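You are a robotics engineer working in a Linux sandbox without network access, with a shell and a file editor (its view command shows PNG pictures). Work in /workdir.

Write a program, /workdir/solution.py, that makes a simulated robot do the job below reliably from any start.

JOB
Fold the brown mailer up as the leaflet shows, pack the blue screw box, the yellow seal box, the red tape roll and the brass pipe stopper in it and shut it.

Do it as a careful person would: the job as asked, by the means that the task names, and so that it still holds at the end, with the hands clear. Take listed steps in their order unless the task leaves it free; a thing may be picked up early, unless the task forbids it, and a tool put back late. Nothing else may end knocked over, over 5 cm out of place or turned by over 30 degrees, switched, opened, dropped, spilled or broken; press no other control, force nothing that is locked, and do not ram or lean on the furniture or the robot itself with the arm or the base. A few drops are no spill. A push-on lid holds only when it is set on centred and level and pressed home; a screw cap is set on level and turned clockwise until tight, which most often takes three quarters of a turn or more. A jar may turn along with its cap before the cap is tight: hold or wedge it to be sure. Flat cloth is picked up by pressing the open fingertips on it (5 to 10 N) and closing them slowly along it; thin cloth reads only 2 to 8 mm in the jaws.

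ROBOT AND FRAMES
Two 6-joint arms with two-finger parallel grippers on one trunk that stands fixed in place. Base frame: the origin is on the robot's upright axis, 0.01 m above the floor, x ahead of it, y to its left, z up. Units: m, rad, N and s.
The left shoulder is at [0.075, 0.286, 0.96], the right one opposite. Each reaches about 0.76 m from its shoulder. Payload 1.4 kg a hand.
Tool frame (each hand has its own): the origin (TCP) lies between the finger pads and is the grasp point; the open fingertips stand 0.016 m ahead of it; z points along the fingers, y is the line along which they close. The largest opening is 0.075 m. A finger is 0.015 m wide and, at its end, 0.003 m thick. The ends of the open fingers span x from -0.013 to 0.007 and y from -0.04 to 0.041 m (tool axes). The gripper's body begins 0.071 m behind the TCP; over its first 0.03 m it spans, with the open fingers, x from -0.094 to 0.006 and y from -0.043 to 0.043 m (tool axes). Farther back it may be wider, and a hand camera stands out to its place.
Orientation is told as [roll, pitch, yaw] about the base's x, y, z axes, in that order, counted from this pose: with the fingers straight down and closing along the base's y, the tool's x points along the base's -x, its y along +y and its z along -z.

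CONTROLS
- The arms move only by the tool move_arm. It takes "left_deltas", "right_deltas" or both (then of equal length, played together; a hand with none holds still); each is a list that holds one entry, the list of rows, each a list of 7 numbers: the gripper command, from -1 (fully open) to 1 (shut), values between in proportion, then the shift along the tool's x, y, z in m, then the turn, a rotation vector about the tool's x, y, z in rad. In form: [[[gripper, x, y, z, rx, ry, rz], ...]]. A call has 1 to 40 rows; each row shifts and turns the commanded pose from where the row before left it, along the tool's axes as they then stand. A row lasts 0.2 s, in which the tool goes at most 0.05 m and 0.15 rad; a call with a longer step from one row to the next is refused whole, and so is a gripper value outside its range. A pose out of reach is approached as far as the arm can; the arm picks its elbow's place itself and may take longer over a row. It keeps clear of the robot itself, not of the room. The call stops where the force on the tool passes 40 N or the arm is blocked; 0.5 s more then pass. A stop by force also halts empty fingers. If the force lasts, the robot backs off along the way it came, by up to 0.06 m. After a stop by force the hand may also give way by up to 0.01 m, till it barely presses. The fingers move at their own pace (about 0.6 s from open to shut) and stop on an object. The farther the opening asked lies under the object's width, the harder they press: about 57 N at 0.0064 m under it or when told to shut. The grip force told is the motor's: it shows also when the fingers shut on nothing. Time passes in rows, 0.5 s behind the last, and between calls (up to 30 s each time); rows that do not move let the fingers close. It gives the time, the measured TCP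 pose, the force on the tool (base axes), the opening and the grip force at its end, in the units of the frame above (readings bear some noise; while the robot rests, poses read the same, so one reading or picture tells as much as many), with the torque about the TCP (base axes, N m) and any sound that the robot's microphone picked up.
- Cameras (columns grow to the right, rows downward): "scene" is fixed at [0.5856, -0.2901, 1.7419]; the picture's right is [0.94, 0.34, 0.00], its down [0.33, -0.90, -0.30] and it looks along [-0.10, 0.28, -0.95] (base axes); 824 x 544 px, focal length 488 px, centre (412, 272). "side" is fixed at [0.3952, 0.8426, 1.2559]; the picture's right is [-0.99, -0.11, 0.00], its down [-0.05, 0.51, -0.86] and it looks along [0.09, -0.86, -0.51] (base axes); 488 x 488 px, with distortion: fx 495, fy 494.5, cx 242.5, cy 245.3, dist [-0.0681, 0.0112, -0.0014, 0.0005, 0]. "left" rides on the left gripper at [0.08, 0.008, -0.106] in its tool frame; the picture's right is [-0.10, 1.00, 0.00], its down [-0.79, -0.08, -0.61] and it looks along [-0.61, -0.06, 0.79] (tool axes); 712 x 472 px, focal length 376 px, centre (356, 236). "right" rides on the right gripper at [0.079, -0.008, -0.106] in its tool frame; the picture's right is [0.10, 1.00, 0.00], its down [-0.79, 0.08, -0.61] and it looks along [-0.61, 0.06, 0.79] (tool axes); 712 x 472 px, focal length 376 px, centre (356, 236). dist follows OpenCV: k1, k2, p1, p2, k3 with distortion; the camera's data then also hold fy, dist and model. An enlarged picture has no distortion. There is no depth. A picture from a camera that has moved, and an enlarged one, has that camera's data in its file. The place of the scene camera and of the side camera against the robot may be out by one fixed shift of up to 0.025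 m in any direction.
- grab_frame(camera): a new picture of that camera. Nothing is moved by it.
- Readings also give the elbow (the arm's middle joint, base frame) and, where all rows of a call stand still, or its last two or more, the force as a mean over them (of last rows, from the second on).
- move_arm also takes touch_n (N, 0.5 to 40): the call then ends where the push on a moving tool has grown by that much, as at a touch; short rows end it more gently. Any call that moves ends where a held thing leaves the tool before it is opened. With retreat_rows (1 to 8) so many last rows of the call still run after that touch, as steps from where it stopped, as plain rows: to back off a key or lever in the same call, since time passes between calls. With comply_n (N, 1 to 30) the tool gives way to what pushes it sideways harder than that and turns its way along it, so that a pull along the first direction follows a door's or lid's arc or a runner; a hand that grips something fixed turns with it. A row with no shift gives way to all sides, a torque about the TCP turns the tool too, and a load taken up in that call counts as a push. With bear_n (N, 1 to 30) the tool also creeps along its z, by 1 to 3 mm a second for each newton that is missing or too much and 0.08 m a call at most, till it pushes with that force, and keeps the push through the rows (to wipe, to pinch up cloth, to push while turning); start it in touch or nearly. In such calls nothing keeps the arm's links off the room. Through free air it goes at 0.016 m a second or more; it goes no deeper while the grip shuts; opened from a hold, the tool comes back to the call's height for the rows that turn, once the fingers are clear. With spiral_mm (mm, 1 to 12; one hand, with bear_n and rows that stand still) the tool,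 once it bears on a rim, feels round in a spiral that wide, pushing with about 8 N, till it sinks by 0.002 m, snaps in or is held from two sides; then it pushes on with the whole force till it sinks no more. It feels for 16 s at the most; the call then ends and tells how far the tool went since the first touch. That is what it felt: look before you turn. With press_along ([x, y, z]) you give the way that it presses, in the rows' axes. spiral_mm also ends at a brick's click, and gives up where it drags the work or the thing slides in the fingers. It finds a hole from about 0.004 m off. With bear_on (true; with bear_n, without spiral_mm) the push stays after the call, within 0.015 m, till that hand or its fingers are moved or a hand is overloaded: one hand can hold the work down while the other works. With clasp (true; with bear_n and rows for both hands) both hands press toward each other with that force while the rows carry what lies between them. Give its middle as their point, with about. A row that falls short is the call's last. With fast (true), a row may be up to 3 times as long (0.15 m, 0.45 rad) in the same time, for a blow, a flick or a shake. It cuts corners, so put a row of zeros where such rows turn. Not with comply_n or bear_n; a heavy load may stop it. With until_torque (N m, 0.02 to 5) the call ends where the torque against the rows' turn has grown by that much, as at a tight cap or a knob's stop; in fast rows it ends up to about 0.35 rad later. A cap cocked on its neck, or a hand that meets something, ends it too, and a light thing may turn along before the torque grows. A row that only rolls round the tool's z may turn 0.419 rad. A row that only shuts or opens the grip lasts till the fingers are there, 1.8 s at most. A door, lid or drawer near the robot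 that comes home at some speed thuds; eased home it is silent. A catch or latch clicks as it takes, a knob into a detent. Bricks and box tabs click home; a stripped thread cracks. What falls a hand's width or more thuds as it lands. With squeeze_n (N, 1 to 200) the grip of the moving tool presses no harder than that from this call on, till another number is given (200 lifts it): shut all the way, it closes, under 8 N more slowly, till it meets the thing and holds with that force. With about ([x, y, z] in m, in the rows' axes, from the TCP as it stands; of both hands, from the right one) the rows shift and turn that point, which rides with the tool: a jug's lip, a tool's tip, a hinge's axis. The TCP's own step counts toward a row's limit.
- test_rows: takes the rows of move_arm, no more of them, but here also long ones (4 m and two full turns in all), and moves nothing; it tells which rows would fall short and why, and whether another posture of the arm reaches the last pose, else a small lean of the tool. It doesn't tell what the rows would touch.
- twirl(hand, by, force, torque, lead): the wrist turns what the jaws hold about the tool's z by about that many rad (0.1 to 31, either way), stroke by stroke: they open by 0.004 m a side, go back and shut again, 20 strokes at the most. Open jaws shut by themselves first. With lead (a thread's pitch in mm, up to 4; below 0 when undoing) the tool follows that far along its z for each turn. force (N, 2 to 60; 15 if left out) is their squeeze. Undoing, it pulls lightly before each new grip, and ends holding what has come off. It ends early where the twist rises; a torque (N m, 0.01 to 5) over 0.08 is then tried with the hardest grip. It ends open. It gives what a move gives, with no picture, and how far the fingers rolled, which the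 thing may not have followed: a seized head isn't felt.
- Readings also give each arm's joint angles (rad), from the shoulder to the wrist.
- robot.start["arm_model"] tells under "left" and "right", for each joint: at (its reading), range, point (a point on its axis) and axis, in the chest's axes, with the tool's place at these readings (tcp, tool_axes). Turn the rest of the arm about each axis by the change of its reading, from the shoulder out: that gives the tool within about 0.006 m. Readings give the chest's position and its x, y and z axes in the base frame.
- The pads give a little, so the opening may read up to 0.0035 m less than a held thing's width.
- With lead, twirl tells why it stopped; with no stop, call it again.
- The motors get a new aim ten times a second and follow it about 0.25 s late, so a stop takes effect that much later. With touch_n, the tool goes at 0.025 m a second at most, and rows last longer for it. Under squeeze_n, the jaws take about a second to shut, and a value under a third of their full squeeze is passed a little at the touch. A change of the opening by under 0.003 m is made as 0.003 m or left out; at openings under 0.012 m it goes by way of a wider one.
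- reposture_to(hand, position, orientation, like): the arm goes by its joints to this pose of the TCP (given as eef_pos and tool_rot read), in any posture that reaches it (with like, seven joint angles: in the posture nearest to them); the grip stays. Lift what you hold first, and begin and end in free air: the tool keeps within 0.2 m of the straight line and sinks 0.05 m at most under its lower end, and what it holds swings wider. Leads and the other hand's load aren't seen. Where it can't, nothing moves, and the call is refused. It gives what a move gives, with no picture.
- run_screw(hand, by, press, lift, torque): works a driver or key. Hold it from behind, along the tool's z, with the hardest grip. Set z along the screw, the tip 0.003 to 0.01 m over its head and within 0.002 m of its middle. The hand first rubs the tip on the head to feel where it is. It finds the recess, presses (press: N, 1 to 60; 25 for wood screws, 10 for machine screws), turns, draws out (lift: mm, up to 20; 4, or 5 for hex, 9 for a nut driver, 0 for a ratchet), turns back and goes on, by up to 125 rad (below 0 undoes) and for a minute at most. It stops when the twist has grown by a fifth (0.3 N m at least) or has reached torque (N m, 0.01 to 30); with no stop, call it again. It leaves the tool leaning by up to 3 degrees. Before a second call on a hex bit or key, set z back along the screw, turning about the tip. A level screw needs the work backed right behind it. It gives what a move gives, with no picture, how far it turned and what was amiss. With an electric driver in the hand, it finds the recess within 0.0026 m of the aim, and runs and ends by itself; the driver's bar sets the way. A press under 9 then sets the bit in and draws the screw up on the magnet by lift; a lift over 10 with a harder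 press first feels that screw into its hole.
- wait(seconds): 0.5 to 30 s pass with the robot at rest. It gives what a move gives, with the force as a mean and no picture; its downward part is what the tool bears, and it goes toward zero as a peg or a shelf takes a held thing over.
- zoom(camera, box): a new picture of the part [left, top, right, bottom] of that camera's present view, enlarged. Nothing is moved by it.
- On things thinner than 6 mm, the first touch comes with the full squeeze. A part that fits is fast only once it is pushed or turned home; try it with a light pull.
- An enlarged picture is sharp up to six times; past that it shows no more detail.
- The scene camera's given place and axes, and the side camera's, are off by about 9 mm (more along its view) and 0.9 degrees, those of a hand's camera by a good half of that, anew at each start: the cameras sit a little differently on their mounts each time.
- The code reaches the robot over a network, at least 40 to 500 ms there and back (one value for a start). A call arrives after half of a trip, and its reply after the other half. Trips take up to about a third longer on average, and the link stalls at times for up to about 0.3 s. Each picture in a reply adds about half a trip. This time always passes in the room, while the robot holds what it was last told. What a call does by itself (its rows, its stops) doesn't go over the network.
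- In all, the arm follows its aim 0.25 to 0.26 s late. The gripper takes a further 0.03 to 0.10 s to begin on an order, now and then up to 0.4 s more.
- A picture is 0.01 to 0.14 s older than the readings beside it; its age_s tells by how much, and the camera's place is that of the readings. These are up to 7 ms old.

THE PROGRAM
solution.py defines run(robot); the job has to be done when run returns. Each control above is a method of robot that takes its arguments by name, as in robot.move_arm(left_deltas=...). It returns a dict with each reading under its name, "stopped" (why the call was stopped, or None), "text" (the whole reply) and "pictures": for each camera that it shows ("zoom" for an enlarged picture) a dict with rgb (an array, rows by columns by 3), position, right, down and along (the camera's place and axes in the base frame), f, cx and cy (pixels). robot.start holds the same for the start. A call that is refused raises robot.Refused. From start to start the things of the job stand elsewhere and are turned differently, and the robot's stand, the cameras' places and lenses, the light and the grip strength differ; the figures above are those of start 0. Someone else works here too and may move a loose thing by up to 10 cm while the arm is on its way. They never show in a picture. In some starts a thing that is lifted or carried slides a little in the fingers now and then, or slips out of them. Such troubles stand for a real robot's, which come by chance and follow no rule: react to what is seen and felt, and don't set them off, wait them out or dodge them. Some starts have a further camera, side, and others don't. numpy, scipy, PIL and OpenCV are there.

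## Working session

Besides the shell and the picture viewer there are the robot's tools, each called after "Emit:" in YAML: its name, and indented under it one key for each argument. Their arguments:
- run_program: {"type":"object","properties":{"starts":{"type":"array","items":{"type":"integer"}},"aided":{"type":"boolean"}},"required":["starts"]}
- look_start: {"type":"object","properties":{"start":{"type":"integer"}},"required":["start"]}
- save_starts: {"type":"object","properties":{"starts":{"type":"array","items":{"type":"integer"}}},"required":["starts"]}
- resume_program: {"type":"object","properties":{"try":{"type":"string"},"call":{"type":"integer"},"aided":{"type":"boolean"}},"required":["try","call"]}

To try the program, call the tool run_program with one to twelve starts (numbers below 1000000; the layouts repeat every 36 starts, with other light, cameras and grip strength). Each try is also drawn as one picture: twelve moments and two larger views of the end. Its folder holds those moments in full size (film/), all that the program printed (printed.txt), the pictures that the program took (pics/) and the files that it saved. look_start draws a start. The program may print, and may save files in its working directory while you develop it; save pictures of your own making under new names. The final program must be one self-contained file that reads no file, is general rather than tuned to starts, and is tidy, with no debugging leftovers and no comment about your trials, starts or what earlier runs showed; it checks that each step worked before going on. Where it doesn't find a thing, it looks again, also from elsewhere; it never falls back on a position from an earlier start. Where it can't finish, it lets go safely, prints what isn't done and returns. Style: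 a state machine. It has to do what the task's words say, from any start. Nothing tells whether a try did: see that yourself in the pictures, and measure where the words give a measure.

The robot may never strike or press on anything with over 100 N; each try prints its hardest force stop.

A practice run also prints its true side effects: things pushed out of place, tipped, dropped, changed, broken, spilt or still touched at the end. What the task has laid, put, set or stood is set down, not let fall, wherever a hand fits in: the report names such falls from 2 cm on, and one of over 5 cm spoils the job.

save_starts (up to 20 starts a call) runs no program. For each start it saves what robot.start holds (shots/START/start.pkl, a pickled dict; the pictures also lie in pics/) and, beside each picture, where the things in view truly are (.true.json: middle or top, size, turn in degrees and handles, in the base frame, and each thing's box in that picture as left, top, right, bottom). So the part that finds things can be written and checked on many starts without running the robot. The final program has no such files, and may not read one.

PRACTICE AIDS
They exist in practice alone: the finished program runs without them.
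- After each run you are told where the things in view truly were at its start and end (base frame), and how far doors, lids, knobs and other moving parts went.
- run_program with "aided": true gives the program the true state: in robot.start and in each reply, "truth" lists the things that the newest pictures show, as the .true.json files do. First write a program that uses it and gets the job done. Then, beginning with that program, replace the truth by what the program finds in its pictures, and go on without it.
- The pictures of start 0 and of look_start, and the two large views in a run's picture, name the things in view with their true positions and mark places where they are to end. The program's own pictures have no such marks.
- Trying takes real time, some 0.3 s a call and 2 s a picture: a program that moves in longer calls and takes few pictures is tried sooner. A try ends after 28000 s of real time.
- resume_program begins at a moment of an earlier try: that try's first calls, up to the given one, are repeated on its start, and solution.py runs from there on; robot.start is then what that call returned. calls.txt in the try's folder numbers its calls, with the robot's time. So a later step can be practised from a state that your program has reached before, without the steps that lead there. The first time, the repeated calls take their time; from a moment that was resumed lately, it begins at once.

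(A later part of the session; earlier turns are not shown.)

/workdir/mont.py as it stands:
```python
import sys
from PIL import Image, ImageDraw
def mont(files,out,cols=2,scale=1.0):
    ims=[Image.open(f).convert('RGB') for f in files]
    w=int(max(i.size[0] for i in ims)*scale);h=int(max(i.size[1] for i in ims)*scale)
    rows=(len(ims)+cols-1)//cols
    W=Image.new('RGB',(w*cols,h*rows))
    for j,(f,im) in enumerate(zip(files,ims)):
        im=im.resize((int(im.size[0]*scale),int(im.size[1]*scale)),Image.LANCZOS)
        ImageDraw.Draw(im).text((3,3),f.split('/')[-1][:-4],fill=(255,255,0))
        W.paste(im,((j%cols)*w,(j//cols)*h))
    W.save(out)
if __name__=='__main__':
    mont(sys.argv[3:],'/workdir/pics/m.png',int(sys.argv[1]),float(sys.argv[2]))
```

```bash
cd /workdir && cat src/60_hands.py src/90_job.py
```

```text
# ---------------------------------------------------------------- choosing hands and places

FACE = CARD / 2 + .1    # of the card above its middle
HOVER = 60
OVERHANG = 50           # how far a corner of the base may stand out beyond what is known to be table
TIGHT, EASY = .06, .13  # of a hand's ease
DRAGGED = np.array([(195, 0, 0), (130, 0, 0), (55, 0, 0), (55, -90, 0), (40, 90, 0), (60, 175, 0)])     # spots on the blank
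GAUGING = [(-40, 0, 130, 0, -10, 0), (0, 0, 70, 60, -10, 0), (0, 0, 60, -60, -10, 0), (0, 0, 70, 0, -35, 0),
           (-30, 0, 70, 0, -10, 35), (-30, 0, 70, 0, -10, -35), (-100, 60, 60, 0, 0, 0), (-100, -60, 60, 0, 0, 0)]


@dataclass
class Jaws:
    """A hand that works across a crease: it closes in the x-z plane of a frame on the mailer."""
    cell: Cell
    side: str
    local: np.ndarray
    flip: int       # the camera is on this side along the crease
    pitch: float    # the fingers point this far along the crease
    trim: np.ndarray = field(default_factory=lambda: np.zeros(3))
    ease: float = 0
    partners: list = ()     # the other hand's bearings for what it does meanwhile

    @property
    def frame(self):
        return self.cell.place @ self.local @ shift(*self.trim)

    @property
    def arm(self):
        return self.cell.arms[self.side]

    def __call__(self, tilt, width, finger, x, z, force=(0, 0), grip=None, y=0):
        """The step with the tip of the inner (-1) or outer (1) finger, or their middle (0), at x and z.

        With no tilt the fingers point along -z; a positive tilt turns them toward x.
        """
        down = np.array([sin(tilt), 0, -cos(tilt)])
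        pose = axes(np.array([x, y, z]) - 5 * abs(sin(self.pitch)) * down,
                    self.flip * (Y * cos(self.pitch) - down * sin(self.pitch)),
                    down * cos(self.pitch) + Y * sin(self.pitch))
        at = self.arm.tip + Y * self.flip * finger * width / 2
        return Step(self.frame @ pose @ shift(*-at), width if grip is None else grip,
                    self.frame[:3, :3] @ [force[0], 0, force[1]], at)

    def on_flap(self, angle, radius, push=0, grip=0, y=0):
        """The step with the fingers on both faces of the flap, this far from its crease."""
        return self(angle - 90, CARD, 0, radius * cos(angle), radius * sin(angle), (0, -push), grip, y)

    def sweeping(self, name, angle, share=1., out=0, grip=None, radius=38, lean=0):
        """The step with one fingertip pushing the flap's back and the other one closing in behind its parent."""
        push = share * moment(name, angle, self.cell.angles.get(name, 0)) / radius
        force = push * np.array([-np.interp(angle, (120, 160), (1, 0)) * sin(angle), max(0, cos(angle))])
        z = radius * sin(angle) + FACE - 4 * max(0, cos(angle)) + 3 * force[1]      # the parent gives way
        return self(-90 - lean, max(6, z + np.interp(angle, (80, 100, 120), (20, 10, 1.5))) / cos(lean), -1,
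                    radius * cos(angle) + FACE + out, z, force, grip).folding({name: max(0, angle)})

    def palming(self, width, point, push, tilt=0):
        """The step with the edge of the palm pressing down, and a little inward, on a point."""
        step = self(tilt, width, 0, 0, 0, (-push / 5, -push))
        return replace(step.moved(shift(*apply(self.frame, point) - apply(step.pose, PALM))), at=PALM)

    def palm(self):
        return apply(inv(self.frame) @ self.arm.pose(), PALM)

    def move(self, steps, **options):
        self.cell.move({self.side: steps}, **options)

    def tip(self, finger=0):
        return apply(inv(self.frame) @ self.arm.pose(), self.arm.tip + Y * self.flip * finger * self.arm.width / 2)

    def tilt(self):
        x, _, z = (inv(self.frame) @ self.arm.pose())[:3, 1] * self.flip
        return np.arctan2(z, x) / DEG

    def force(self):
        return -self.arm.force @ self.frame[:3, :3]

    def expect(self, thickness=CARD, slack=4):
        """Makes sure that the fingers hold something of this thickness."""
        if not max(.9, thickness - slack) < self.arm.width < thickness + slack:
            raise Setback(f'the {self.side} hand does not hold what it should')

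    def land(self, tilt, width, finger, x, z=FACE, y=0):
        """Sets the fingertips down on the work and corrects its height by what they find."""
        self.move([self(tilt, width, finger, x, z + 6, y=y)])
        for _ in range(3):
            goal = self(tilt, width, finger, x, z - 1, (0, -7), y=y)
            self.move([self(tilt, width, finger, x, z, y=y), goal], pace=4)
            above = self.tip()[2] - apply(inv(self.frame) @ goal.pose, self.arm.tip)[2]
            self.trim[2] += np.clip(above - 1, -6, 6)
            if self.force()[2] < -5:
                return
        raise Setback('the fingertips find nothing to stand on')


def first_leg(start, goal, gap):
    """Where a thing is first drawn to on a way to its goal that leaves it a gap, or None if there is no such way."""
    need = min(0, gap(start)) - 8
    for x, y in ((0, 0), (-30, 0), (0, 30), (0, -30), (-45, 35)):
        middle = shift(x, y) @ between(start, goal, .5)
        if all(gap(between(middle, end, part)) >= need for part, end in product((0, .25, .5, .75), (start, goal))):
            return middle if x or y else goal
    return None


def free_places(start, wish, gap, count, spacing=.25, turns=(0,), fits=lambda place: True):
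    """So many places about the wished one, the nearest first, to which a thing can be drawn with its gap above 0."""
    offsets = np.array(list(product(range(-260, 201, 10), range(-320, 321, 16), turns)))
    need, given = min(0, gap(start)) - 1, [np.full(3, np.inf)]
    for x, y, yaw in offsets[np.argsort(norm(offsets * (1, 1, 4)), kind='stable')]:
        place, away = shift(x, y) @ wish @ turn(2, yaw * DEG), np.array([x, y, 4 * yaw])
        if (norm(given - away).min() > 9 + spacing * norm(away) and fits(place) and gap(place) >= need
                and first_leg(start, place, gap) is not None):
            given.append(away)
            yield place
            if len(given) > count:
                return


def grips(name):
    """Where along its crease a flap can be taken: the front wall has a notch in its middle."""
    return [crease(name, along=along) for along in ((-30, 30, -55, 55) if name == 'front wall' else (0,))]


class Hands(Cell):
    """Chooses the hands for a piece of work, and brings the mailer to where they reach it."""

    station = None      # x, y and heading about which the present work is best reached

    def options(self, frames, steps, sides=SIDES, pitches=range(-40, 41, 10), flips=(1, -1), beside=None, first=BLADES):
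        """The hands and their bearings, beginning with those that make the steps most comfortably."""
        rated = []
        for side, local, flip, pitch in product(sides, frames, flips, pitches):
            jaws = Jaws(self, side, local, flip, pitch)
            jaws.ease = self.ease(side, steps(jaws), beside, first)
            rated.append(jaws)
        return sorted(rated, key=lambda jaws: abs(jaws.pitch - np.mean(pitches)) / 600 * (jaws.ease > EASY)
                      - min(jaws.ease, .2) - jaws.ease / 100 - (jaws.ease > EASY))

    def within_reach(self, plan):
        """The hand that plan chooses; before that, the mailer is moved if the hand would be cramped."""
        jaws = plan()
        for _ in range(2):
            if jaws.ease >= TIGHT or not self.bring(lambda: plan().ease, max(0, jaws.ease) + .02, jaws.ease < 0):
                break
            jaws = plan()
        if jaws.ease < 0:
            raise Setback('the hands do not reach the work')
        return jaws

    def choose(self, frames, steps, partner=None, **choices):
        """The best hand for these steps; partner gives, for a hand and its steps, the other one's bearings beside it."""
        def plan():
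            options = self.options(frames, steps, **choices)
            options = [jaws for rank, jaws in enumerate(options)
                       if sum(better.side == jaws.side for better in options[:rank]) < 3]
            for jaws in options:
                if partner and jaws.ease >= 0:
                    jaws.partners = partner(jaws.side, steps(jaws))
                    jaws.ease = min(hand.ease for hand in [jaws, *jaws.partners])
                if jaws.ease > EASY:
                    return jaws
            return max(options, key=lambda jaws: jaws.ease)
        jaws = self.within_reach(plan)
        self.park(other(jaws.side))
        return jaws

    def pressing(self, jaws):
        return [jaws(0, 60, 0, 0, 85), jaws(0, 60, 0, 0, FACE, (0, -22))]

    def presser(self, side, steps):
        """The best bearing of a hand to press the blank to the table while the one on this side makes its steps."""
        far = -np.sign(apply(inv(self.place), steps[-1].pose[:3, 3])[0])
        spots = [level(far * x, 5, 0, yaw) for x, yaw in product((45, 90, 125), range(0, 180, 45))]
        return self.options(spots, self.pressing, [other(side)], range(-40, 41, 20), beside=self.sweep(side, steps))[:1]

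    def press(self, jaws):
        self.travel(jaws.side, self.pressing(jaws)[0])
        jaws.land(0, 60, 0, 0)
        jaws.move(self.pressing(jaws)[1:])

    def take(self, jaws, steps, thickness=CARD, squeeze=200):
        """Goes to the first of the steps, makes the others, and sees that the fingers then hold a wall."""
        self.travel(jaws.side, steps[0])
        jaws.move(steps[1:], squeeze=squeeze)
        jaws.expect(thickness)

    def withdraw(self, side):
        """Eases a hand that presses on something, and lifts it off."""
        arm = self.arms[side]
        pose = arm.pose()
        inward = unit((arm.shoulder - pose[:3, 3]) * [1, 1, 0])
        ways = [[Step(shift(*way * far) @ pose, arm.width) for far in (2, 40, 80)]
                for way in (Z, -pose[:3, 2], Z + .4 * inward, Z + .4 * X)]
        self.move({side: max(ways, key=lambda steps: min(.05, self.ease(side, steps[1:], self.sweep(other(side)))))},
                  pace=20)

    def release(self, side, width):
        """Eases a hand that holds something, opens it and lifts it off."""
        arm = self.arms[side]
        self.move({side: [Step(arm.pose(), opening) for opening in [arm.opening] * 3 + [width] * 2]})
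        self.withdraw(side)

    def along(self, step, name, angles):
        """The step moved along with a panel as the folds go on to these angles."""
        angles = {**step.angles, **angles}
        before, after = (self.place @ panel_frames({**self.angles, **folds})[NAMES.index(name)]
                         for folds in (step.angles, angles))
        return step.moved(after @ inv(before)).folding(angles)

    def survey(self, count):
        """Finds the flat blank, and calibrates the arms and the cameras on so many pictures of it by each hand."""
        def from_above():
            self.park(*SIDES)
            self.place = find_mailer(self.view('scene'), self.place, {}, 300, range(-180, 180, 5))
            fit = self.match(self.overhead(apply(self.place, (0, 60, 0)), 280), doubt=(30, 30, 30, 1, 1, 10))
            if fit.share < .6:
                raise Setback('the blank is not to be seen')
            return fit.place

        def taken(side):
            return sum(shot[0] == side for shot in self.shots)
        self.shots = []
        seen = from_above()
        self.place = level(*seen[:3, 3], heading(seen))
        for side, arm in self.arms.items():
            for x, y, z, yaw, pitch, roll in GAUGING:
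                away = (self.place[:3, 3] - arm.shoulder) * [1, 1, 0]
                step = Step(level(*self.place[:3, 3], heading(axes(X, away, Z)))
                            @ turn(1, pitch * DEG, (x + np.clip(norm(away), 320, 455) - norm(away), y, z))
                            @ turn(0, roll * DEG) @ turn(2, yaw * DEG) @ turn(1, np.pi), OPEN)
                steps = [step.moved(shift(far, arm.sign * far / 2, far / 4)) for far in range(0, 161, 20)]    # off the trunk
                steps = [step for step in steps if self.ease(side, [step]) > .1]
                if steps and taken(side) < count:
                    self.gauge(side, steps[0])
            self.park(side)
        place, self.height = self.place, self.place[2, 3]
        moved = norm(to_vector(inv(seen) @ from_above())[[0, 1, 5]])
        self.p('survey', [taken(side) for side in SIDES], fm(moved), fm(to_vector(place)[[0,1,2,5]],0), *[fm(np.std([to_vector(inv(a.tool(s[1]+a.sag(s[1])))@place@s[2]@inv(a.mount)) for s in self.shots if s[0]==a.side]+[np.zeros(6)],0)[:3],1)+' |' for a in self.arms.values()])
        if moved > 4 or min(map(taken, SIDES)) < count / 2:
            raise Setback('the blank was moved, or the hands saw too little of it')
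        self.place, self.scene_error = place, place @ inv(seen) @ self.scene_error

    def map_table(self):
        """Finds the tray and the leaflet; the table is known to be there between them and the blank."""
        self.search(TRAY)
        points = [apply(self.place, EDGE_POINT), *(thing.outline() for thing in self.things.values())]
        leaflet = find_leaflet(self.view('scene'), self.place)
        if leaflet is not None:
            self.leaflet, self.lean = fence(leaflet), unit(leaflet.mean(0) - self.place[:3, 3]) / 2
            points.append(leaflet)
        self.table = fence(np.concatenate(points))

    def feel_tips(self, side):
        """Learns by touching the base how far the fingertips stand out."""
        jaws = self.choose([level(0, 0, 0, yaw) for yaw in (0, 90)], lambda jaws: [jaws(0, 30, 0, 0, z) for z in (0, 60)],
                           sides=[side], pitches=range(-30, 31, 15))
        self.travel(side, jaws(0, 30, 0, 0, 40))
        jaws.land(0, 30, 0, 0)
        jaws.arm.tip, jaws.trim = jaws.arm.tip + jaws.trim, np.zeros(3)
        jaws.move([jaws(0, 30, 0, 0, z) for z in (5, HOVER)], pace=20)

    def rims(self):
        """Points all over the mailer as it is folded now, in its own frame."""
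        return carried(panel_frames(self.angles)[EDGE_PANEL[::4]], EDGE_POINT[::4])

    def bring(self, rate=lambda: 1, least=0, keen=True):
        """Moves the mailer to the free place nearest to its station that rates well; tells whether there is one."""
        def gap(place):
            points = apply(place, rims)
            return min(self.clutter(points).min() - margin, box_distance(points - 20 * Z, *TRUNK[0]).min() - 15,
                       OVERHANG - outside(self.table, points[EDGE_PANEL[::4] == 0]).max())

        def rated(place):
            """The mailer will end up a little beside its goal, and that has to do as well."""
            rating = np.inf
            for x, y in ((0, 0), (6, 6), (-6, -6), (6, -6), (-6, 6)):
                self.place = shift(x, y) @ place
                rating = min(rating, rate() + TIGHT * bool(x)) if rating > best[0] else rating
            return rating, place
        rims, start, best = self.rims(), self.place, (least, None)
        wish = level(*self.station[:2], self.height, self.station[2])
        for spacing, count, margin in ((.2, 80, 17), (.06, 500, 5))[:1 + keen]:
            for place in free_places(start, wish, gap, count, spacing, range(-42, 43, 6)):
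                best = max(best, rated(place), key=lambda pair: pair[0])
                if best[0] > EASY:
                    break
            if best[0] >= TIGHT:
                break
        self.place, goal = start, best[1]
        self.p('bring', fm(to_vector(start)[[0,1,5]],0), '->', goal is not None and fm(to_vector(goal)[[0,1,5]],0), fm(best[0],2))
        for _ in range(5):
            if goal is None or norm(to_vector(inv(goal) @ self.place)[[0, 1, 5]] / (9, 9, 3)) < 1:
                break
            leg = first_leg(self.place, goal, gap)
            (self.tow if self.angles.get('front wall', 0) > 70 else self.slide)(goal if leg is None else leg)
            self.locate()
        return goal is not None

    def haul(self, paths, squeeze=200):
        """Takes hands through their steps, and on by as much as friction has held the soft arms back."""
        def onward(side, step):
            return [step.moved(shift(*lags[side], (self.arms[side].force + step.force)[2] / STIFFNESS))]
        ends = {side: apply(path[-1].pose, TIP) for side, path in paths.items()}
        for _ in range(3):
            self.move(paths, pace=10, squeeze=squeeze)
            lags = {side: (end - apply(self.arms[side].pose(), TIP))[:2] for side, end in ends.items()}
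            paths = {side: onward(side, path[-1]) for side, path in paths.items()}
            self.p(' lag', *[fm([*l,self.arms[s].force[2]],0)+' |' for s,l in lags.items()])
            if max(map(norm, lags.values())) < 3 or min(self.ease(*path) for path in paths.items()) < .01:
                break

    def slide(self, goal):
        """Drags the blank over the table with a fingertip of each hand, as far toward the goal as they reach."""
        def dragging(jaws):
            first = jaws(0, 10, 0, 0, FACE)
            places = [between(self.place, goal, part) for part in np.linspace(0, 1, 5)]
            track = [apply(place, jaws.local[:3, 3]) for place in places]
            return [first.back(70, 10)] + [
                replace(first.moved(shift(*point - track[0])), force=5 * unit(point - last) - 14 * Z, place=place)
                for last, point, place in zip(track[:1] + track, track, places)]
        frames = panel_frames(self.angles)
        spots = [spot for spot in np.r_[DRAGGED, DRAGGED * [-1, 1, 1]]
                 if frames[panel_at(spot)][2, 2] > .999 and outside(self.table, apply(goal, spot)) < OVERHANG / 2]
        for share in (1, .6, .6, .6):
            goal = between(self.place, goal, share)
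            able = [[jaws for spot in spots
                     for jaws in self.options([axes(spot, cross(apply(inv(self.place), arm.shoulder) - spot, Z), Z)],
                                              dragging, [side], range(-45, 16, 15), [1])[:1] if jaws.ease > TIGHT]
                    for side, arm in self.arms.items()]
            pairs = [(min(norm(left.local[:2, 3] - right.local[:2, 3]) / 1000, left.ease,
                          self.ease('right', dragging(right), self.sweep('left', dragging(left)))), left, right)
                     for left, right in product(*able)]
            ease, *hands = max(pairs, key=lambda pair: pair[0], default=[0])
            if ease > .1:
                break
        else:
            raise Setback('the hands cannot drag the blank')
        self.p('slide', share, fm(ease,2), *[(jaws.local[:2, 3], jaws.pitch) for jaws in hands])
        self.park('right')
        for jaws in hands:
            self.travel(jaws.side, dragging(jaws)[0])
            jaws.land(0, 10, 0, 0)
        self.haul({jaws.side: dragging(jaws)[1:] for jaws in hands})
        self.place = goal
        for side in SIDES:
            self.withdraw(side)

    def towing(self, frames, start, goal, grip, mailer):
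        """The best hand, and its steps, to draw a thing from start to goal by a wall: angle, height and opening."""
        def steps(jaws):
            over, beside, held = (jaws.on_flap(angle, radius + more, 0, width)
                                  for more, width in ((55, opening), (0, opening), (0, 0)))
            return [replace(step.moved(place @ inv(start)), place=place if mailer else None) for step, place in
                    zip([over, beside, *[held] * 6, beside, over], [start, start, *places, goal, goal])]
        angle, radius, opening = grip
        places = [between(start, goal, part) for part in np.linspace(0, 1, 6)]
        jaws = self.options(frames, steps)[0]
        return jaws, steps(jaws)

    def draw(self, jaws, path, squeeze=200):
        self.park(other(jaws.side))
        self.take(jaws, path[:2] + path[2:3] * 4, squeeze=squeeze)
        self.haul({jaws.side: path[3:-2]}, squeeze)
        jaws.move([Step(jaws.arm.pose(), path[-1].width)] * 2 + path[-1:], squeeze=squeeze)

    def tow(self, goal):
        """Draws the mailer by its standing front wall, as far toward the goal as one hand reaches."""
        for share in (1, .6, .6):
            goal = between(self.place, goal, share)
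            jaws, path = self.towing(grips('front wall'), self.place, goal, (self.angles['front wall'], 40, 44), True)
            if jaws.ease > .02:
                self.p('tow', share, jaws.side, jaws.pitch, fm(jaws.ease,2))
                self.draw(jaws, path)
                self.place = goal
                return
        raise Setback('no hand can draw the mailer')
# ---------------------------------------------------------------- the job

# x, y and heading of the mailer about which the arms reach each part of the work best
FLAT_WORK, WALL_WORK, WING_WORK, LID_WORK = (385, 110, -50), (425, 100, -84), (370, 50, -80), (360, 50, -98)
RAISED = 16     # from this angle on a finger fits under a flap
AJAR = (30, 60), (50, 60), (70, 60), (80, 30), (55, 90)     # angles of lid and tuck on a box that is not shut
TRIES = 4


def side_folds(side):
    return {f'{side} outer wall': range(0, 93, 3), f'{side} inner wall': range(0, 150, 5)}


class Job(Packer):
    """The states of the job: each one does what is still missing of its part and gives the next state."""

    home = None     # where the tray stood
    tries = 0       # of the present state that have failed

    def review(self, folds):
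        """Finds the mailer, and after a setback these folds too."""
        self.locate(folds if self.tries else None)

    def find_blank(self):
        self.survey(3)
        self.map_table()
        return self.centre_blank

    def centre_blank(self):
        self.station = FLAT_WORK
        self.locate()
        self.bring()
        return self.calibrate_arms

    def calibrate_arms(self):
        self.survey(len(GAUGING))
        for side in SIDES:
            self.feel_tips(side)
        self.search(TRAY)
        return self.lift_edges

    def stand(self, name, least, *bent_to):
        """Raises a flap of the flat blank until it stays at the least angle or more."""
        for _ in range(5):
            if self.angles.get(name, 0) >= least:
                return
            self.review({name: range(0, 112, 4)})
            if self.angles.get(name, 0) < RAISED:
                self.lift(name)
            elif self.angles[name] < least:
                self.bend(name, *bent_to)
        raise Setback(f'the {name} does not stay up')

    def lift_edges(self):
        for name in ('left inner wall', 'right inner wall', 'left back ear', 'right back ear', 'front wall'):
            self.stand(name, RAISED)
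        return self.stand_flaps

    def stand_flaps(self):
        """Close to the trunk, a standing right ear is in the way of the hand that bends the front wall."""
        self.stand('left back ear', 85, 128, 158)
        if self.place[0, 3] > 355:
            self.stand('right back ear', 85, 128, 158)
        self.stand('front wall', 83, 149, 149)
        self.angles.update({f'{side} front ear': -14 for side in SIDES})      # the table has bent them back
        self.stand('right back ear', 85, 128, 158)
        return self.crease_back_wall

    def crease_back_wall(self):
        self.locate()
        self.crease_back()
        self.locate({'back wall': range(0, 60, 2)})
        if self.angles['back wall'] < 30:
            raise Setback('the back wall does not stay up')
        return self.turn_front_ears

    def turn_front_ears(self):
        self.station = WALL_WORK
        self.review({f'{side} front ear': range(-20, 104, 4) for side in SIDES})
        self.bring()
        for side in SIDES:
            name = f'{side} front ear'
            if self.angles[name] < 85 or self.angles['front wall'] < 82:
                self.locate()
                self.swing_ear(side)
            if self.angles[name] < 85:
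                raise Setback(f'the {name} does not stay in')
        self.locate({'front wall': range(68, 93, 4), 'back wall': range(24, 60, 2)})
        if self.angles['front wall'] < 82:
            raise Setback('the front wall leans out')
        return self.lock_right_wall

    def lock_wall(self, rolling, *raising):
        for jaws in raising:
            self.raise_side(jaws)
        self.roll(rolling)
        self.release(other(rolling.side), 40)
        self.release(rolling.side, 30)

    def lock_right_wall(self):
        self.review({'back wall': range(0, 93, 2), **side_folds('right')})
        self.lock_wall(*self.hold_back())
        return self.lock_left_wall

    def lock_left_wall(self):
        self.review(side_folds('left'))
        self.lock_wall(*self.hold_wall())
        return self.bring_tray

    def bring_tray(self):
        self.locate()
        for name in (TRAY, *GOODS):
            self.search(name)
        if TRAY in self.things:
            self.home = self.things[TRAY].frame if self.home is None else self.home
            self.fetch_tray()
        return self.pack_goods

    def pack_goods(self):
        for name in GOODS:
            if name not in self.packed:
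                self.locate()
                self.settle(name)
        return self.return_tray

    def return_tray(self):
        if self.home is not None and self.search(TRAY) and norm((self.things[TRAY].frame - self.home)[:2, 3]) > 15:
            frame = self.things[TRAY].frame
            self.draw_tray(level(*self.home[:3, 3], heading(frame) + (heading(self.home) - heading(frame) + 90) % 180 - 90))
        return self.fold_right_wing

    def fold_right_wing(self):
        self.station = WING_WORK
        self.review({'right wing': range(0, 112, 4)})
        self.free_wing(self.fold_wing('right', False))
        self.release('left', 40)
        return self.fold_tuck

    def fold_tuck(self):
        self.locate()
        self.crease_tuck()
        return self.shut_box

    def shut_box(self):
        self.station = LID_WORK
        self.review({'lid': range(0, 60, 4), 'left wing': range(0, 112, 4)})
        clamp = self.fold_wing('left', True)
        self.release('right', 40)
        self.shut_lid(clamp)
        return self.seat_lid

    def seat_lid(self):
        self.locate()
        home = self.press_lid()
        self.park(*SIDES)
        view, shares = self.overhead(apply(self.place, (0, 0, 60)), 200), []
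        for self.angles['lid'], self.angles['tuck'] in (*AJAR, (90, 90)):
            shares.append(self.match(view).share)
        if not home or shares[-1] < max(shares) - .05:
            raise Setback('the lid does not stay shut')

    def let_go(self):
        """Frees both hands and parks them, as far as that goes."""
        for side, arm in self.arms.items():
            arm.load = 0
            if abs(arm.joints(arm.read) - PARKED).max() > .15:
                with suppress(Setback, self.robot.Refused):
                    self.release(side, min(OPEN, max(40, arm.width + 10)))
        for side in SIDES * 2:
            with suppress(Setback, self.robot.Refused):
                self.park(side)

    def work(self, state):
        """Runs the states; one that meets with a setback is begun again."""
        while state:
            try:
                self.p('==', self.n, state.__name__)
                state, self.tries = state(), 0
            except (Setback, self.robot.Refused) as setback:
                print(f'Setback in {state.__name__}: {setback}')
                self.p('!!', self.n, setback); self.failed()
                self.let_go()
                self.tries += 1
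                if self.tries == TRIES:
                    print('Not done:', state.__name__.replace('_', ' '), 'and all that follows it.')
                    return
        print('The mailer is folded, packed and shut.')


def run(robot):
    job = Job(robot)
    job.work(job.find_blank)
```

```bash
cd /workdir && python3 tr.py 107_start35 l 324 340 2>&1 | tail -30; sed -n 1,5p tr.py; ls runs/107_start35/film
```

```text
Traceback (most recent call last):
  File "/workdir/tr.py", line 4, in <module>
    d=rundir(sys.argv[1]); st=pickle.load(open(d+'/st.pkl','rb')); calls={int(l.split()[0]):l.split() for l in open(d+'/calls.txt') if l[0].isdigit()}
  File "/workdir/devx.py", line 72, in rundir
    n,_,k=str(run).partition('/'); return glob.glob(f'/workdir/runs/{int(n):03d}_start{k or "*"}')[0]
                                                                     ~~~^^^
ValueError: invalid literal for int() with base 10: '107_start35'
"""tr.py RUN SIDE first last : tips, forces"""
import sys; sys.path.insert(0,'/workdir')
from devx import *
d=rundir(sys.argv[1]); st=pickle.load(open(d+'/st.pkl','rb')); calls={int(l.split()[0]):l.split() for l in open(d+'/calls.txt') if l[0].isdigit()}
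for k in range(int(sys.argv[3]),int(sys.argv[4])+1):
00_0s.png
01_30s.png
02_71s.png
03_115s.png
04_168s.png
05_245s.png
06_402s.png
07_567s.png
08_705s.png
09_835s.png
10_1046s.png
11_1190s.png
```

```bash
cd /workdir && python3 tr.py 107/35 l 324 340 2>&1 | tail -30; sed -n 325,342p runs/107_start35/calls.txt; cd runs/107_start35; python3 ../../mont.py 3 0.6 v48.png r49.png r50.png r51.png r52.png r53.png; ls -la ../../pics/m.png pics/m.png 2>/dev/null
```

```text
324 l F -0 -0 1 w 74.5 tip -317.4 -205.3 214.4 z -0.06 0.05 -1.00 q -65 -38 129 78 90 80 dq -0 -0 1 -1 -0 0
327 l F 0 1 0 w 59.5 tip -89.6 50.0 95.2 z -0.00 0.26 -0.97 q 18 25 100 35 96 21 dq -0 1 0 -1 0 -0
328 l F 0 1 0 w 2.0 tip -90.0 63.0 43.0 z 0.00 -0.20 -0.98 q 13 57 61 67 87 16 dq -0 1 -1 0 0 -0
329 l F 2 3 17 w 2.0 tip -85.9 17.2 27.8 z 0.04 0.63 -0.77 q 26 16 142 -19 108 23 dq 0 2 1 7 -0 -1
331 l F 1 6 20 w 2.2 tip -87.2 25.3 29.7 z 0.05 0.73 -0.68 q 28 17 148 -32 113 23 dq 0 2 1 10 -2 -1
333 l F 1 6 21 w 2.4 tip -85.4 27.9 32.0 z 0.06 0.81 -0.58 q 31 20 153 -46 117 22 dq 0 2 1 12 -2 -1
336 l F -1 -0 -0 w 40.1 tip -88.8 26.0 33.9 z 0.05 0.81 -0.58 q 31 18 153 -46 118 22 dq -0 1 -0 -2 -0 0
337 l F 1 1 -1 w 40.1 tip -89.4 23.4 115.2 z 0.06 0.81 -0.59 q 30 -3 147 -19 118 22 dq 0 1 -0 -1 0 0
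338 l F -1 -0 -2 w 75.0 tip -329.2 -197.3 212.7 z -0.07 0.04 -1.00 q -65 -38 129 78 91 80 dq -0 -0 1 -1 -1 0
340 l F -1 -1 -1 w 75.0 tip -74.1 -53.5 186.3 z -0.00 -0.01 -1.00 q 29 17 90 67 90 -1 dq -0 0 1 -1 0 0
325 1014.5 s zoom
326 1016.0 s zoom
327 1021.9 s move_arm
328 1025.0 s move_arm
329 1029.7 s move_arm
330 1029.9 s zoom
331 1031.7 s move_arm
332 1031.9 s zoom
333 1033.7 s move_arm
334 1033.9 s zoom
335 1035.0 s zoom
336 1038.5 s move_arm
337 1040.5 s move_arm
338 1046.3 s move_arm
339 1046.4 s zoom
340 1061.9 s move_arm
341 1062.0 s grab_frame
342 1067.8 s move_arm
-rw-r--r-- 1 agent agent 1150012 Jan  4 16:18 ../../pics/m.png
```

```bash
cd /workdir && cat src/50_cell.py
```

```text
# ---------------------------------------------------------------- moving and looking

PARKED = np.array([-65, -38, 130, 78, 90, 80]) * DEG       # folded up over the trunk
LEAFLET = 290       # height of the leaflet, which leans back on its stand


def other(side):
    return SIDES[side == 'left']


class Cell:
    """The robot at the table, and what it knows about the mailer."""

    def __init__(self, robot):
        self.robot = robot
        self.arms = {side: Arm(side, robot.start) for side in SIDES}
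        self.place = level(380, 0, 750, 0)      # the middle of the arms' reach: where the search begins
        self.height = self.place[2, 3]
        self.angles = {}
        self.things, self.packed = {}, {}       # the loose things by name: on the table, and in the mailer's frame
        self.handled = None                     # the one that a hand is meant to touch
        self.leaflet = self.table = None        # fences round the leaflet and round what is known to be table
        self.lean = np.zeros(3)                 # of the leaflet
        self.scene_error = np.eye(4)
        self.tints = dict.fromkeys(robot.start['pictures'], 0)
        self.shots = []
        self.heard = ''

    def call(self, name, **arguments):
        reply = getattr(self.robot, name)(**arguments)
        for side, arm in self.arms.items():
            if side + '_eef_pos' in reply:
                arm.note(reply)
        return reply

    def send(self, orders, pace, spin, squeeze):
        """Plays lists of (pose, opening), one for each hand, with at most pace and spin to a row."""
        marks = {side: [(self.arms[side].order, None)] for side in orders}
        for k in range(max(map(len, orders.values()))):
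            goals = {side: path[min(k, len(path) - 1)] for side, path in orders.items()}
            ways = [to_vector(inv(marks[side][-1][0]) @ goals[side][0]) for side in orders]
            count = int(max(max(norm(way[:3]) / pace, norm(way[3:]) / spin) for way in ways) - 1e-6) + 1
            for side, (pose, opening) in goals.items():
                marks[side] += [(between(marks[side][-1][0], pose, (i + 1) / count), opening) for i in range(count)]
        rows = {side + '_deltas': [[[float(np.clip(1 - 2 * opening / OPEN, -1, 1)),
                                     *(to_vector(inv(last) @ pose) * np.repeat([.001, DEG], 3)).tolist()]
                                    for (last, _), (pose, opening) in zip(path, path[1:41])]]
                for side, path in marks.items()}
        reply = self.call('move_arm', **rows, squeeze_n=squeeze)
        self.heard += str(reply.get('heard', ''))
        trouble = reply['stopped'] or 'out of reach' in reply['text'] and 'a pose was out of reach'
        eased = (not any(arm.load for arm in self.arms.values())        # card that gives way feels like a loss
                 and re.search(r'row (\d+).*left the tool', trouble or ''))
        done = int(eased[1]) if eased else 40
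        rest = {side: path[done + 1:] or path[-1:] for side, path in marks.items()}
        for side, arm in self.arms.items():
            if side in marks:
                arm.order, arm.opening = marks[side][:done + 1][-1]
                arm.squeeze = squeeze
            if reply['stopped'] or trouble and side in marks:
                rest.setdefault(side, [(arm.order, arm.opening)])
                arm.order = arm.read
        if trouble and not eased:
            raise Setback(trouble)
        if eased or max(map(len, marks.values())) > done + 1:
            self.send(rest, pace, spin, squeeze)

    def move(self, paths, pace=12, spin=6, squeeze=200):
        """Takes each hand named in paths through its steps."""
        orders = {}
        for side, steps in paths.items():
            arm = self.arms[side]
            true, q = arm.aim(steps)
            if arm.leeway(q).min() < -.12 or self.room(side, (true, q), steps[0].width, None) < -10:
                raise Setback(f'the {side} arm cannot make this move')
            poses = arm.tool(np.clip(q, arm.low + .005, arm.high - .005))
            orders[side] = [(pose, step.width) for pose, step in zip(poses, steps)]
        self.send(orders, pace, spin, squeeze)

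    def sweep(self, side, steps=None):
        """Centres and radii of balls that cover an arm along these steps, or as it stands: truly, and as it reads."""
        arm = self.arms[side]
        q = np.array(arm.aim(steps)) if steps else arm.joints(np.array([[arm.pose()] * 2, [arm.read, arm.order]]))
        centres, radii = arm.balls(q, max(step.width for step in steps) if steps else arm.width)
        return centres.reshape(2, -1, 3), np.tile(radii, q.shape[1])

    def room(self, side, q, width, beside):
        """The least distance of the arm, at its true and its read angles, from the trunk, itself and the balls beside it."""
        centres, radii = self.arms[side].balls(np.array(q), width)
        nearest = np.min([box_distance(centres, *box) for box in TRUNK], 0)
        if beside:
            apart = [(cdist(own.reshape(-1, 3), others) - beside[1]).min(1) for own, others in zip(centres, beside[0])]
            nearest = np.minimum(nearest, np.reshape(apart, nearest.shape) - 4)
        upper_arm = norm(centres[0, ..., -5:, :] - centres[0][..., [CAMERA], :]).min() - radii[-1] - radii[CAMERA]
        return min((nearest - radii).min(), upper_arm)

    def clutter(self, points):
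        """How far the points are from the loose things and from the leaflet."""
        far = [thing.distance(points) for name, thing in self.things.items() if name != self.handled]
        if self.leaflet is not None:
            high = points[..., 2:] - self.height
            far.append(np.maximum(outside(self.leaflet, points - high * self.lean) - 12, high[..., 0] - LEAFLET))
        return np.min(far, 0, initial=1000)

    def clearance(self, side, q, step, first=0):
        """The least distance of the arm's balls from other things and, from the first on, from table and mailer."""
        centres, radii = self.arms[side].balls(q, step.width)
        frames = (self.place if step.place is None else step.place) @ panel_frames({**self.angles, **step.angles})
        nearest = np.minimum(card_distance(frames, centres), centres[..., 2] - self.place[2, 3])
        return min((nearest - radii)[..., first:].min(), (self.clutter(centres) - radii).min())

    def ease(self, side, steps, beside=None, first=BLADES):
        """How comfortably a hand can make these steps, its first balls touching the work; below 0 it cannot."""
        arm, width = self.arms[side], max(step.width for step in steps)
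        leeway = arm.leeway(arm.joints(np.array([step.pose for step in steps])) - arm.offset).min()
        if leeway < -.05:
            return leeway - 1
        true, ordered = arm.aim(steps)
        ease = min(leeway, arm.leeway(ordered).min(), self.room(side, (true, ordered), width, beside) / 150)
        return ease if ease < 0 else min(ease, *(self.clearance(side, *part, first) / 20 for part in zip(true, steps)))

    def find_way(self, side, step, margin):
        """The shortest way, as joint angles, on which a hand gets to a step with this margin all round, or None."""
        arm, beside = self.arms[side], self.sweep(other(side))
        ends = np.array([arm.joints(arm.order), arm.aim([step])[1][0]])
        hand = Step(step.pose, max(arm.width, step.width))

        def free(q):
            true = q + arm.offset
            return np.array([self.room(side, (true, q), hand.width, beside), self.clearance(side, true, hand),
                             arm.leeway(q).min() * 500, 500 - abs(arm.tool(q)[..., 1, 3]).max()])

        def raised(q, height, lean):
            pose = arm.tool(q)
            inward = unit((arm.shoulder - pose[:3, 3]) * [1, 1, 0]) * lean
            return np.clip(arm.joints(shift(*(inward + Z) * height) @ pose), arm.low + .05, arm.high - .05)

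        def leg(a, b):
            return np.linspace(marks[a], marks[b], int(abs(marks[b] - marks[a]).max() / .07) + 2)[1:]
        need, chance = np.minimum(margin, np.minimum(*map(free, ends)) - [2, 2, 2, 30]), np.random.default_rng(margin)
        marks = [raised(*how) for how in product([*ends, ends.mean(0)], (50, 110, 180), (.2, 1))]
        marks += [q + chance.normal(0, spread, 6) for q, spread in product(marks, (.15, .3, .45, .6))]
        marks = np.array([*ends, *(q for q in marks if all(free(q) >= need))])
        apart = cdist(marks, marks, w=(4, 4, 3, 1, 1, .3))
        queue, reached = [(apart[0, k] + apart[k, 1], apart[0, k], [0, k]) for k in range(1, len(marks))], {0}
        heapify(queue)
        while queue:
            _, far, route = heappop(queue)
            if route[-1] not in reached and all(free(leg(*route[-2:])) >= need):
                if route[-1] == 1:
                    return np.concatenate(list(map(leg, route, route[1:])))
                reached.add(route[-1])
                for k, more in enumerate(apart[route[-1]]):
                    heappush(queue, (far + more + apart[k, 1], far + more, route + [k]))
        return None

    def travel(self, side, step, squeeze=200):
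        """Takes a hand through free air to a step."""
        arm = self.arms[side]
        for margin in (15, 5):
            if (path := self.find_way(side, step, margin)) is not None:
                self.send({side: [(pose, step.width) for pose in arm.tool(path)]}, 48, 8.4, squeeze)
                if norm(to_vector(inv(arm.order) @ arm.read) / np.repeat([8, 3], 3)) > 1 + arm.load:
                    arm.order = arm.read
                return
        raise Setback(f'the {side} arm finds no free way')

    def park(self, *sides):
        for arm in map(self.arms.get, sides):
            if abs(arm.joints(arm.read) - PARKED).max() > .15:
                self.travel(arm.side, Step(arm.tool(PARKED + arm.offset), OPEN))

    def dwell(self, seconds=7):
        """Holds still while a bent crease takes its set."""
        if trouble := self.call('wait', seconds=seconds)['stopped']:
            for arm in self.arms.values():
                arm.order = arm.read
            raise Setback(trouble)

    def view(self, camera, box=None):
        """A new picture, with the parts that the robot hides marked."""
        reply = (self.call('grab_frame', camera=camera) if box is None else
                 self.call('zoom', camera=camera, box=[int(edge) for edge in box]))
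        picture = reply['pictures'][camera if box is None else 'zoom']
        if camera in SIDES:
            arm = self.arms[camera]
            view = View(picture, arm.pose(False) @ arm.mount, self.tints[camera])
            view.hide_hand(arm.pose(False), arm.width)
        else:
            error = self.scene_error if camera == 'scene' else np.eye(4)
            view = View(picture, error @ camera_pose(picture), self.tints[camera])
        self.tints[camera] = view.tints
        view.hide_box(TRUNK[0])
        for side, arm in self.arms.items():
            if side != camera:
                view.hide_balls(*arm.balls(arm.joints(arm.pose(False)), arm.width))
        return view

    def overhead(self, point, radius):
        """An enlarged picture from the scene camera of what lies within radius of a point."""
        picture = self.robot.start['pictures']['scene']
        size = np.array(picture['rgb'].shape[1::-1])
        x, y, depth = apply(inv(self.scene_error @ camera_pose(picture)), point)
        half = size / size[1] * min(radius * picture['f'] / depth, size[1] / 2 - 1)
        middle = np.clip([picture['cx'], picture['cy']] + picture['f'] * np.array([x, y]) / depth, half, size - half)
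        return self.view('scene', [*middle - half, *middle + half])

    def match(self, view, free=None, doubt=(10, 10, 1, .15, .15, 4)):
        """The best fit of the mailer to a view; free names panels and the angles that they may have."""
        flat, fits = level(*self.place[:2, 3], self.height, heading(self.place)), []
        for reach, turns in ((0, [0]), (45, range(-12, 13, 2)), (150, range(-40, 41, 2))):
            place, angles = find_mailer(view, flat, self.angles, reach, turns) if reach else flat, dict(self.angles)
            if free:
                place = fit_mailer(view, place, angles, doubt, (), (14, 8, 4)).place
                for name, choices in free.items():
                    angles[name] = find_angle(view, place, angles, name, choices)
            fits.append(fit_mailer(view, place, angles, doubt, list(free or ()), (14, 8, 4, 3, 3)[bool(free):]))
            if fits[-1].share > .75:
                break
        return max(fits, key=lambda fit: fit.share * fit.matched.sum() ** .5)

    def hover(self, side, point, lowest):
        """Takes a hand to where its camera looks down on a point; tells whether there is such a place."""
        shoulder = self.arms[side].shoulder
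        away = (point - shoulder) * [1, 1, 0]
        for height, farthest in product((lowest, lowest + 50), (470, 420, 370)):
            x, y, _ = shoulder + unit(away) * np.clip(norm(away) - .8 * height + 35, 250, farthest)
            step = Step(level(x, y, self.height + height, heading(axes(X, away, Z))) @ turn(1, np.pi), OPEN)
            if self.ease(side, [step], first=0) > .05:
                self.travel(side, step)
                return True
        return False

    def views(self, point, radius):
        """Pictures of what lies about a point: by the scene camera, then by each hand from above."""
        self.park(*SIDES)
        yield self.overhead(point, radius)
        for side in SIDES:
            if self.hover(side, point, 200):
                view = self.view(side)
                self.park(side)
                yield view

    def recognise(self, view, free=None):
        """Brings the mailer's place, and the free angles, up to date; tells whether the view shows the mailer."""
        fit = self.match(view, free)
        if fit.share < .5 or fit.matched.sum() < 40:
            return False
        self.place = fit.place
        self.angles.update({name: fit.angles[name] for name in free or () if fit.matched[family(name)].sum() > 5})
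        return True

    def locate(self, free=None):
        """Finds the mailer again, with both hands out of the way."""
        if not any(self.recognise(view, free) for view in self.views(apply(self.place, (0, 50, 30)), 260)):
            raise Setback('the mailer is not to be seen')

    def inside(self, point):
        return box_distance(apply(inv(self.place), point)[:2], (-88, -56), (88, 56)) < 0

    def floor(self, name):
        """What tells how high the surface is on which this thing lies at a point: nan where a packed one lies."""
        def height(point):
            if any(packed.moved(self.place).beside(point) < 0 for packed in self.packed.values()):
                return np.nan
            on_tray = name != TRAY and TRAY in self.things and self.things[TRAY].beside(point) < 0
            return self.height - CARD / 2 + (4 if on_tray else CARD * self.inside(point))
        return height

    def search(self, name):
        """Finds a loose thing: where it was, where any camera shows its colour, or from elsewhere."""
        def views():
            if name in self.things:
                yield self.overhead(last, radius)
            for camera in sorted(set(self.robot.start['pictures']) - set(SIDES)):
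                for _, foot in find_patches(self.view(camera), kind, floor):
                    yield from islice(self.views(foot, radius), 1 if camera == 'scene' else 3)
            yield from self.views(last, 2 * radius)
        kind, floor, radius = KINDS[name], self.floor(name), 100 + KINDS[name].size[1] / 3
        last = self.things[name].frame[:3, 3] if name in self.things else self.place[:3, 3]
        self.park(*SIDES)
        for view in views():
            if found := find_thing(view, kind, floor):
                self.things[name] = found
                return True
        return False

    def gauge(self, side, step):
        """Takes one picture of the flat blank for the calibration of the arms."""
        arm = self.arms[side]
        self.travel(side, step)
        view = self.view(side)
        flat = level(*self.place[:3, 3], heading(self.place))
        fits = [fit_mailer(view, find_mailer(view, shift(z=rise) @ flat, {}, 75, range(-12, 13, 2)), {},
                           (20, 20, 20, 4, 4, 4), (), (30, 20, 14, 8, 4, 3, 3))
                for rise in ((0,) if any(shot[0] == side for shot in self.shots) else (-25, 0, 25))]
        fit = max(fits, key=lambda fit: fit.share)
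        if fit.share > .7 and fit.matched.sum() > 80:
            self.shots.append((side, arm.joints(arm.read), inv(fit.place) @ view.pose,
                               find_camera_place(view, arm.drawn_mount)))
            self.calibrate()

    def calibrate(self):
        """Fits the joints' offsets, the cameras' mounts and the blank's place to the pictures taken."""
        for side, arm in self.arms.items():
            places = [shot[3] for shot in self.shots if shot[0] == side and shot[3] is not None]
            if places:
                arm.drawn_mount[:3, 3] = np.median(places, 0)
        rough, tips = level(*self.place[:3, 3], heading(self.place)), shift(6, 0, 15.5)

        def misses(v):
            self.place, out = rough @ level(*v[30:]), [v[:30] / np.tile(np.repeat([3, .3, .4], [6, 6, 3]), 2)]
            for arm, part in zip(self.arms.values(), v[:30].reshape(2, 15)):
                arm.offset, arm.flex = part[:6] * DEG, FLEX * (1 + part[6:12])
                arm.mount = tips @ from_vector([0, 0, 0, *part[12:]]) @ inv(tips) @ arm.drawn_mount
                shots = [shot for shot in self.shots if shot[0] == arm.side]
                if shots:
                    q = np.array([shot[1] for shot in shots])
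                    seen = self.place @ np.array([shot[2] for shot in shots]) @ inv(arm.mount)
                    out += [to_vector(d) / np.repeat([1, .3], 3) for d in inv(arm.tool(q + arm.sag(q))) @ seen]
            return np.concatenate(out)
        misses(least_squares(misses, np.zeros(34), loss='soft_l1', f_scale=2, max_nfev=12).x)
```

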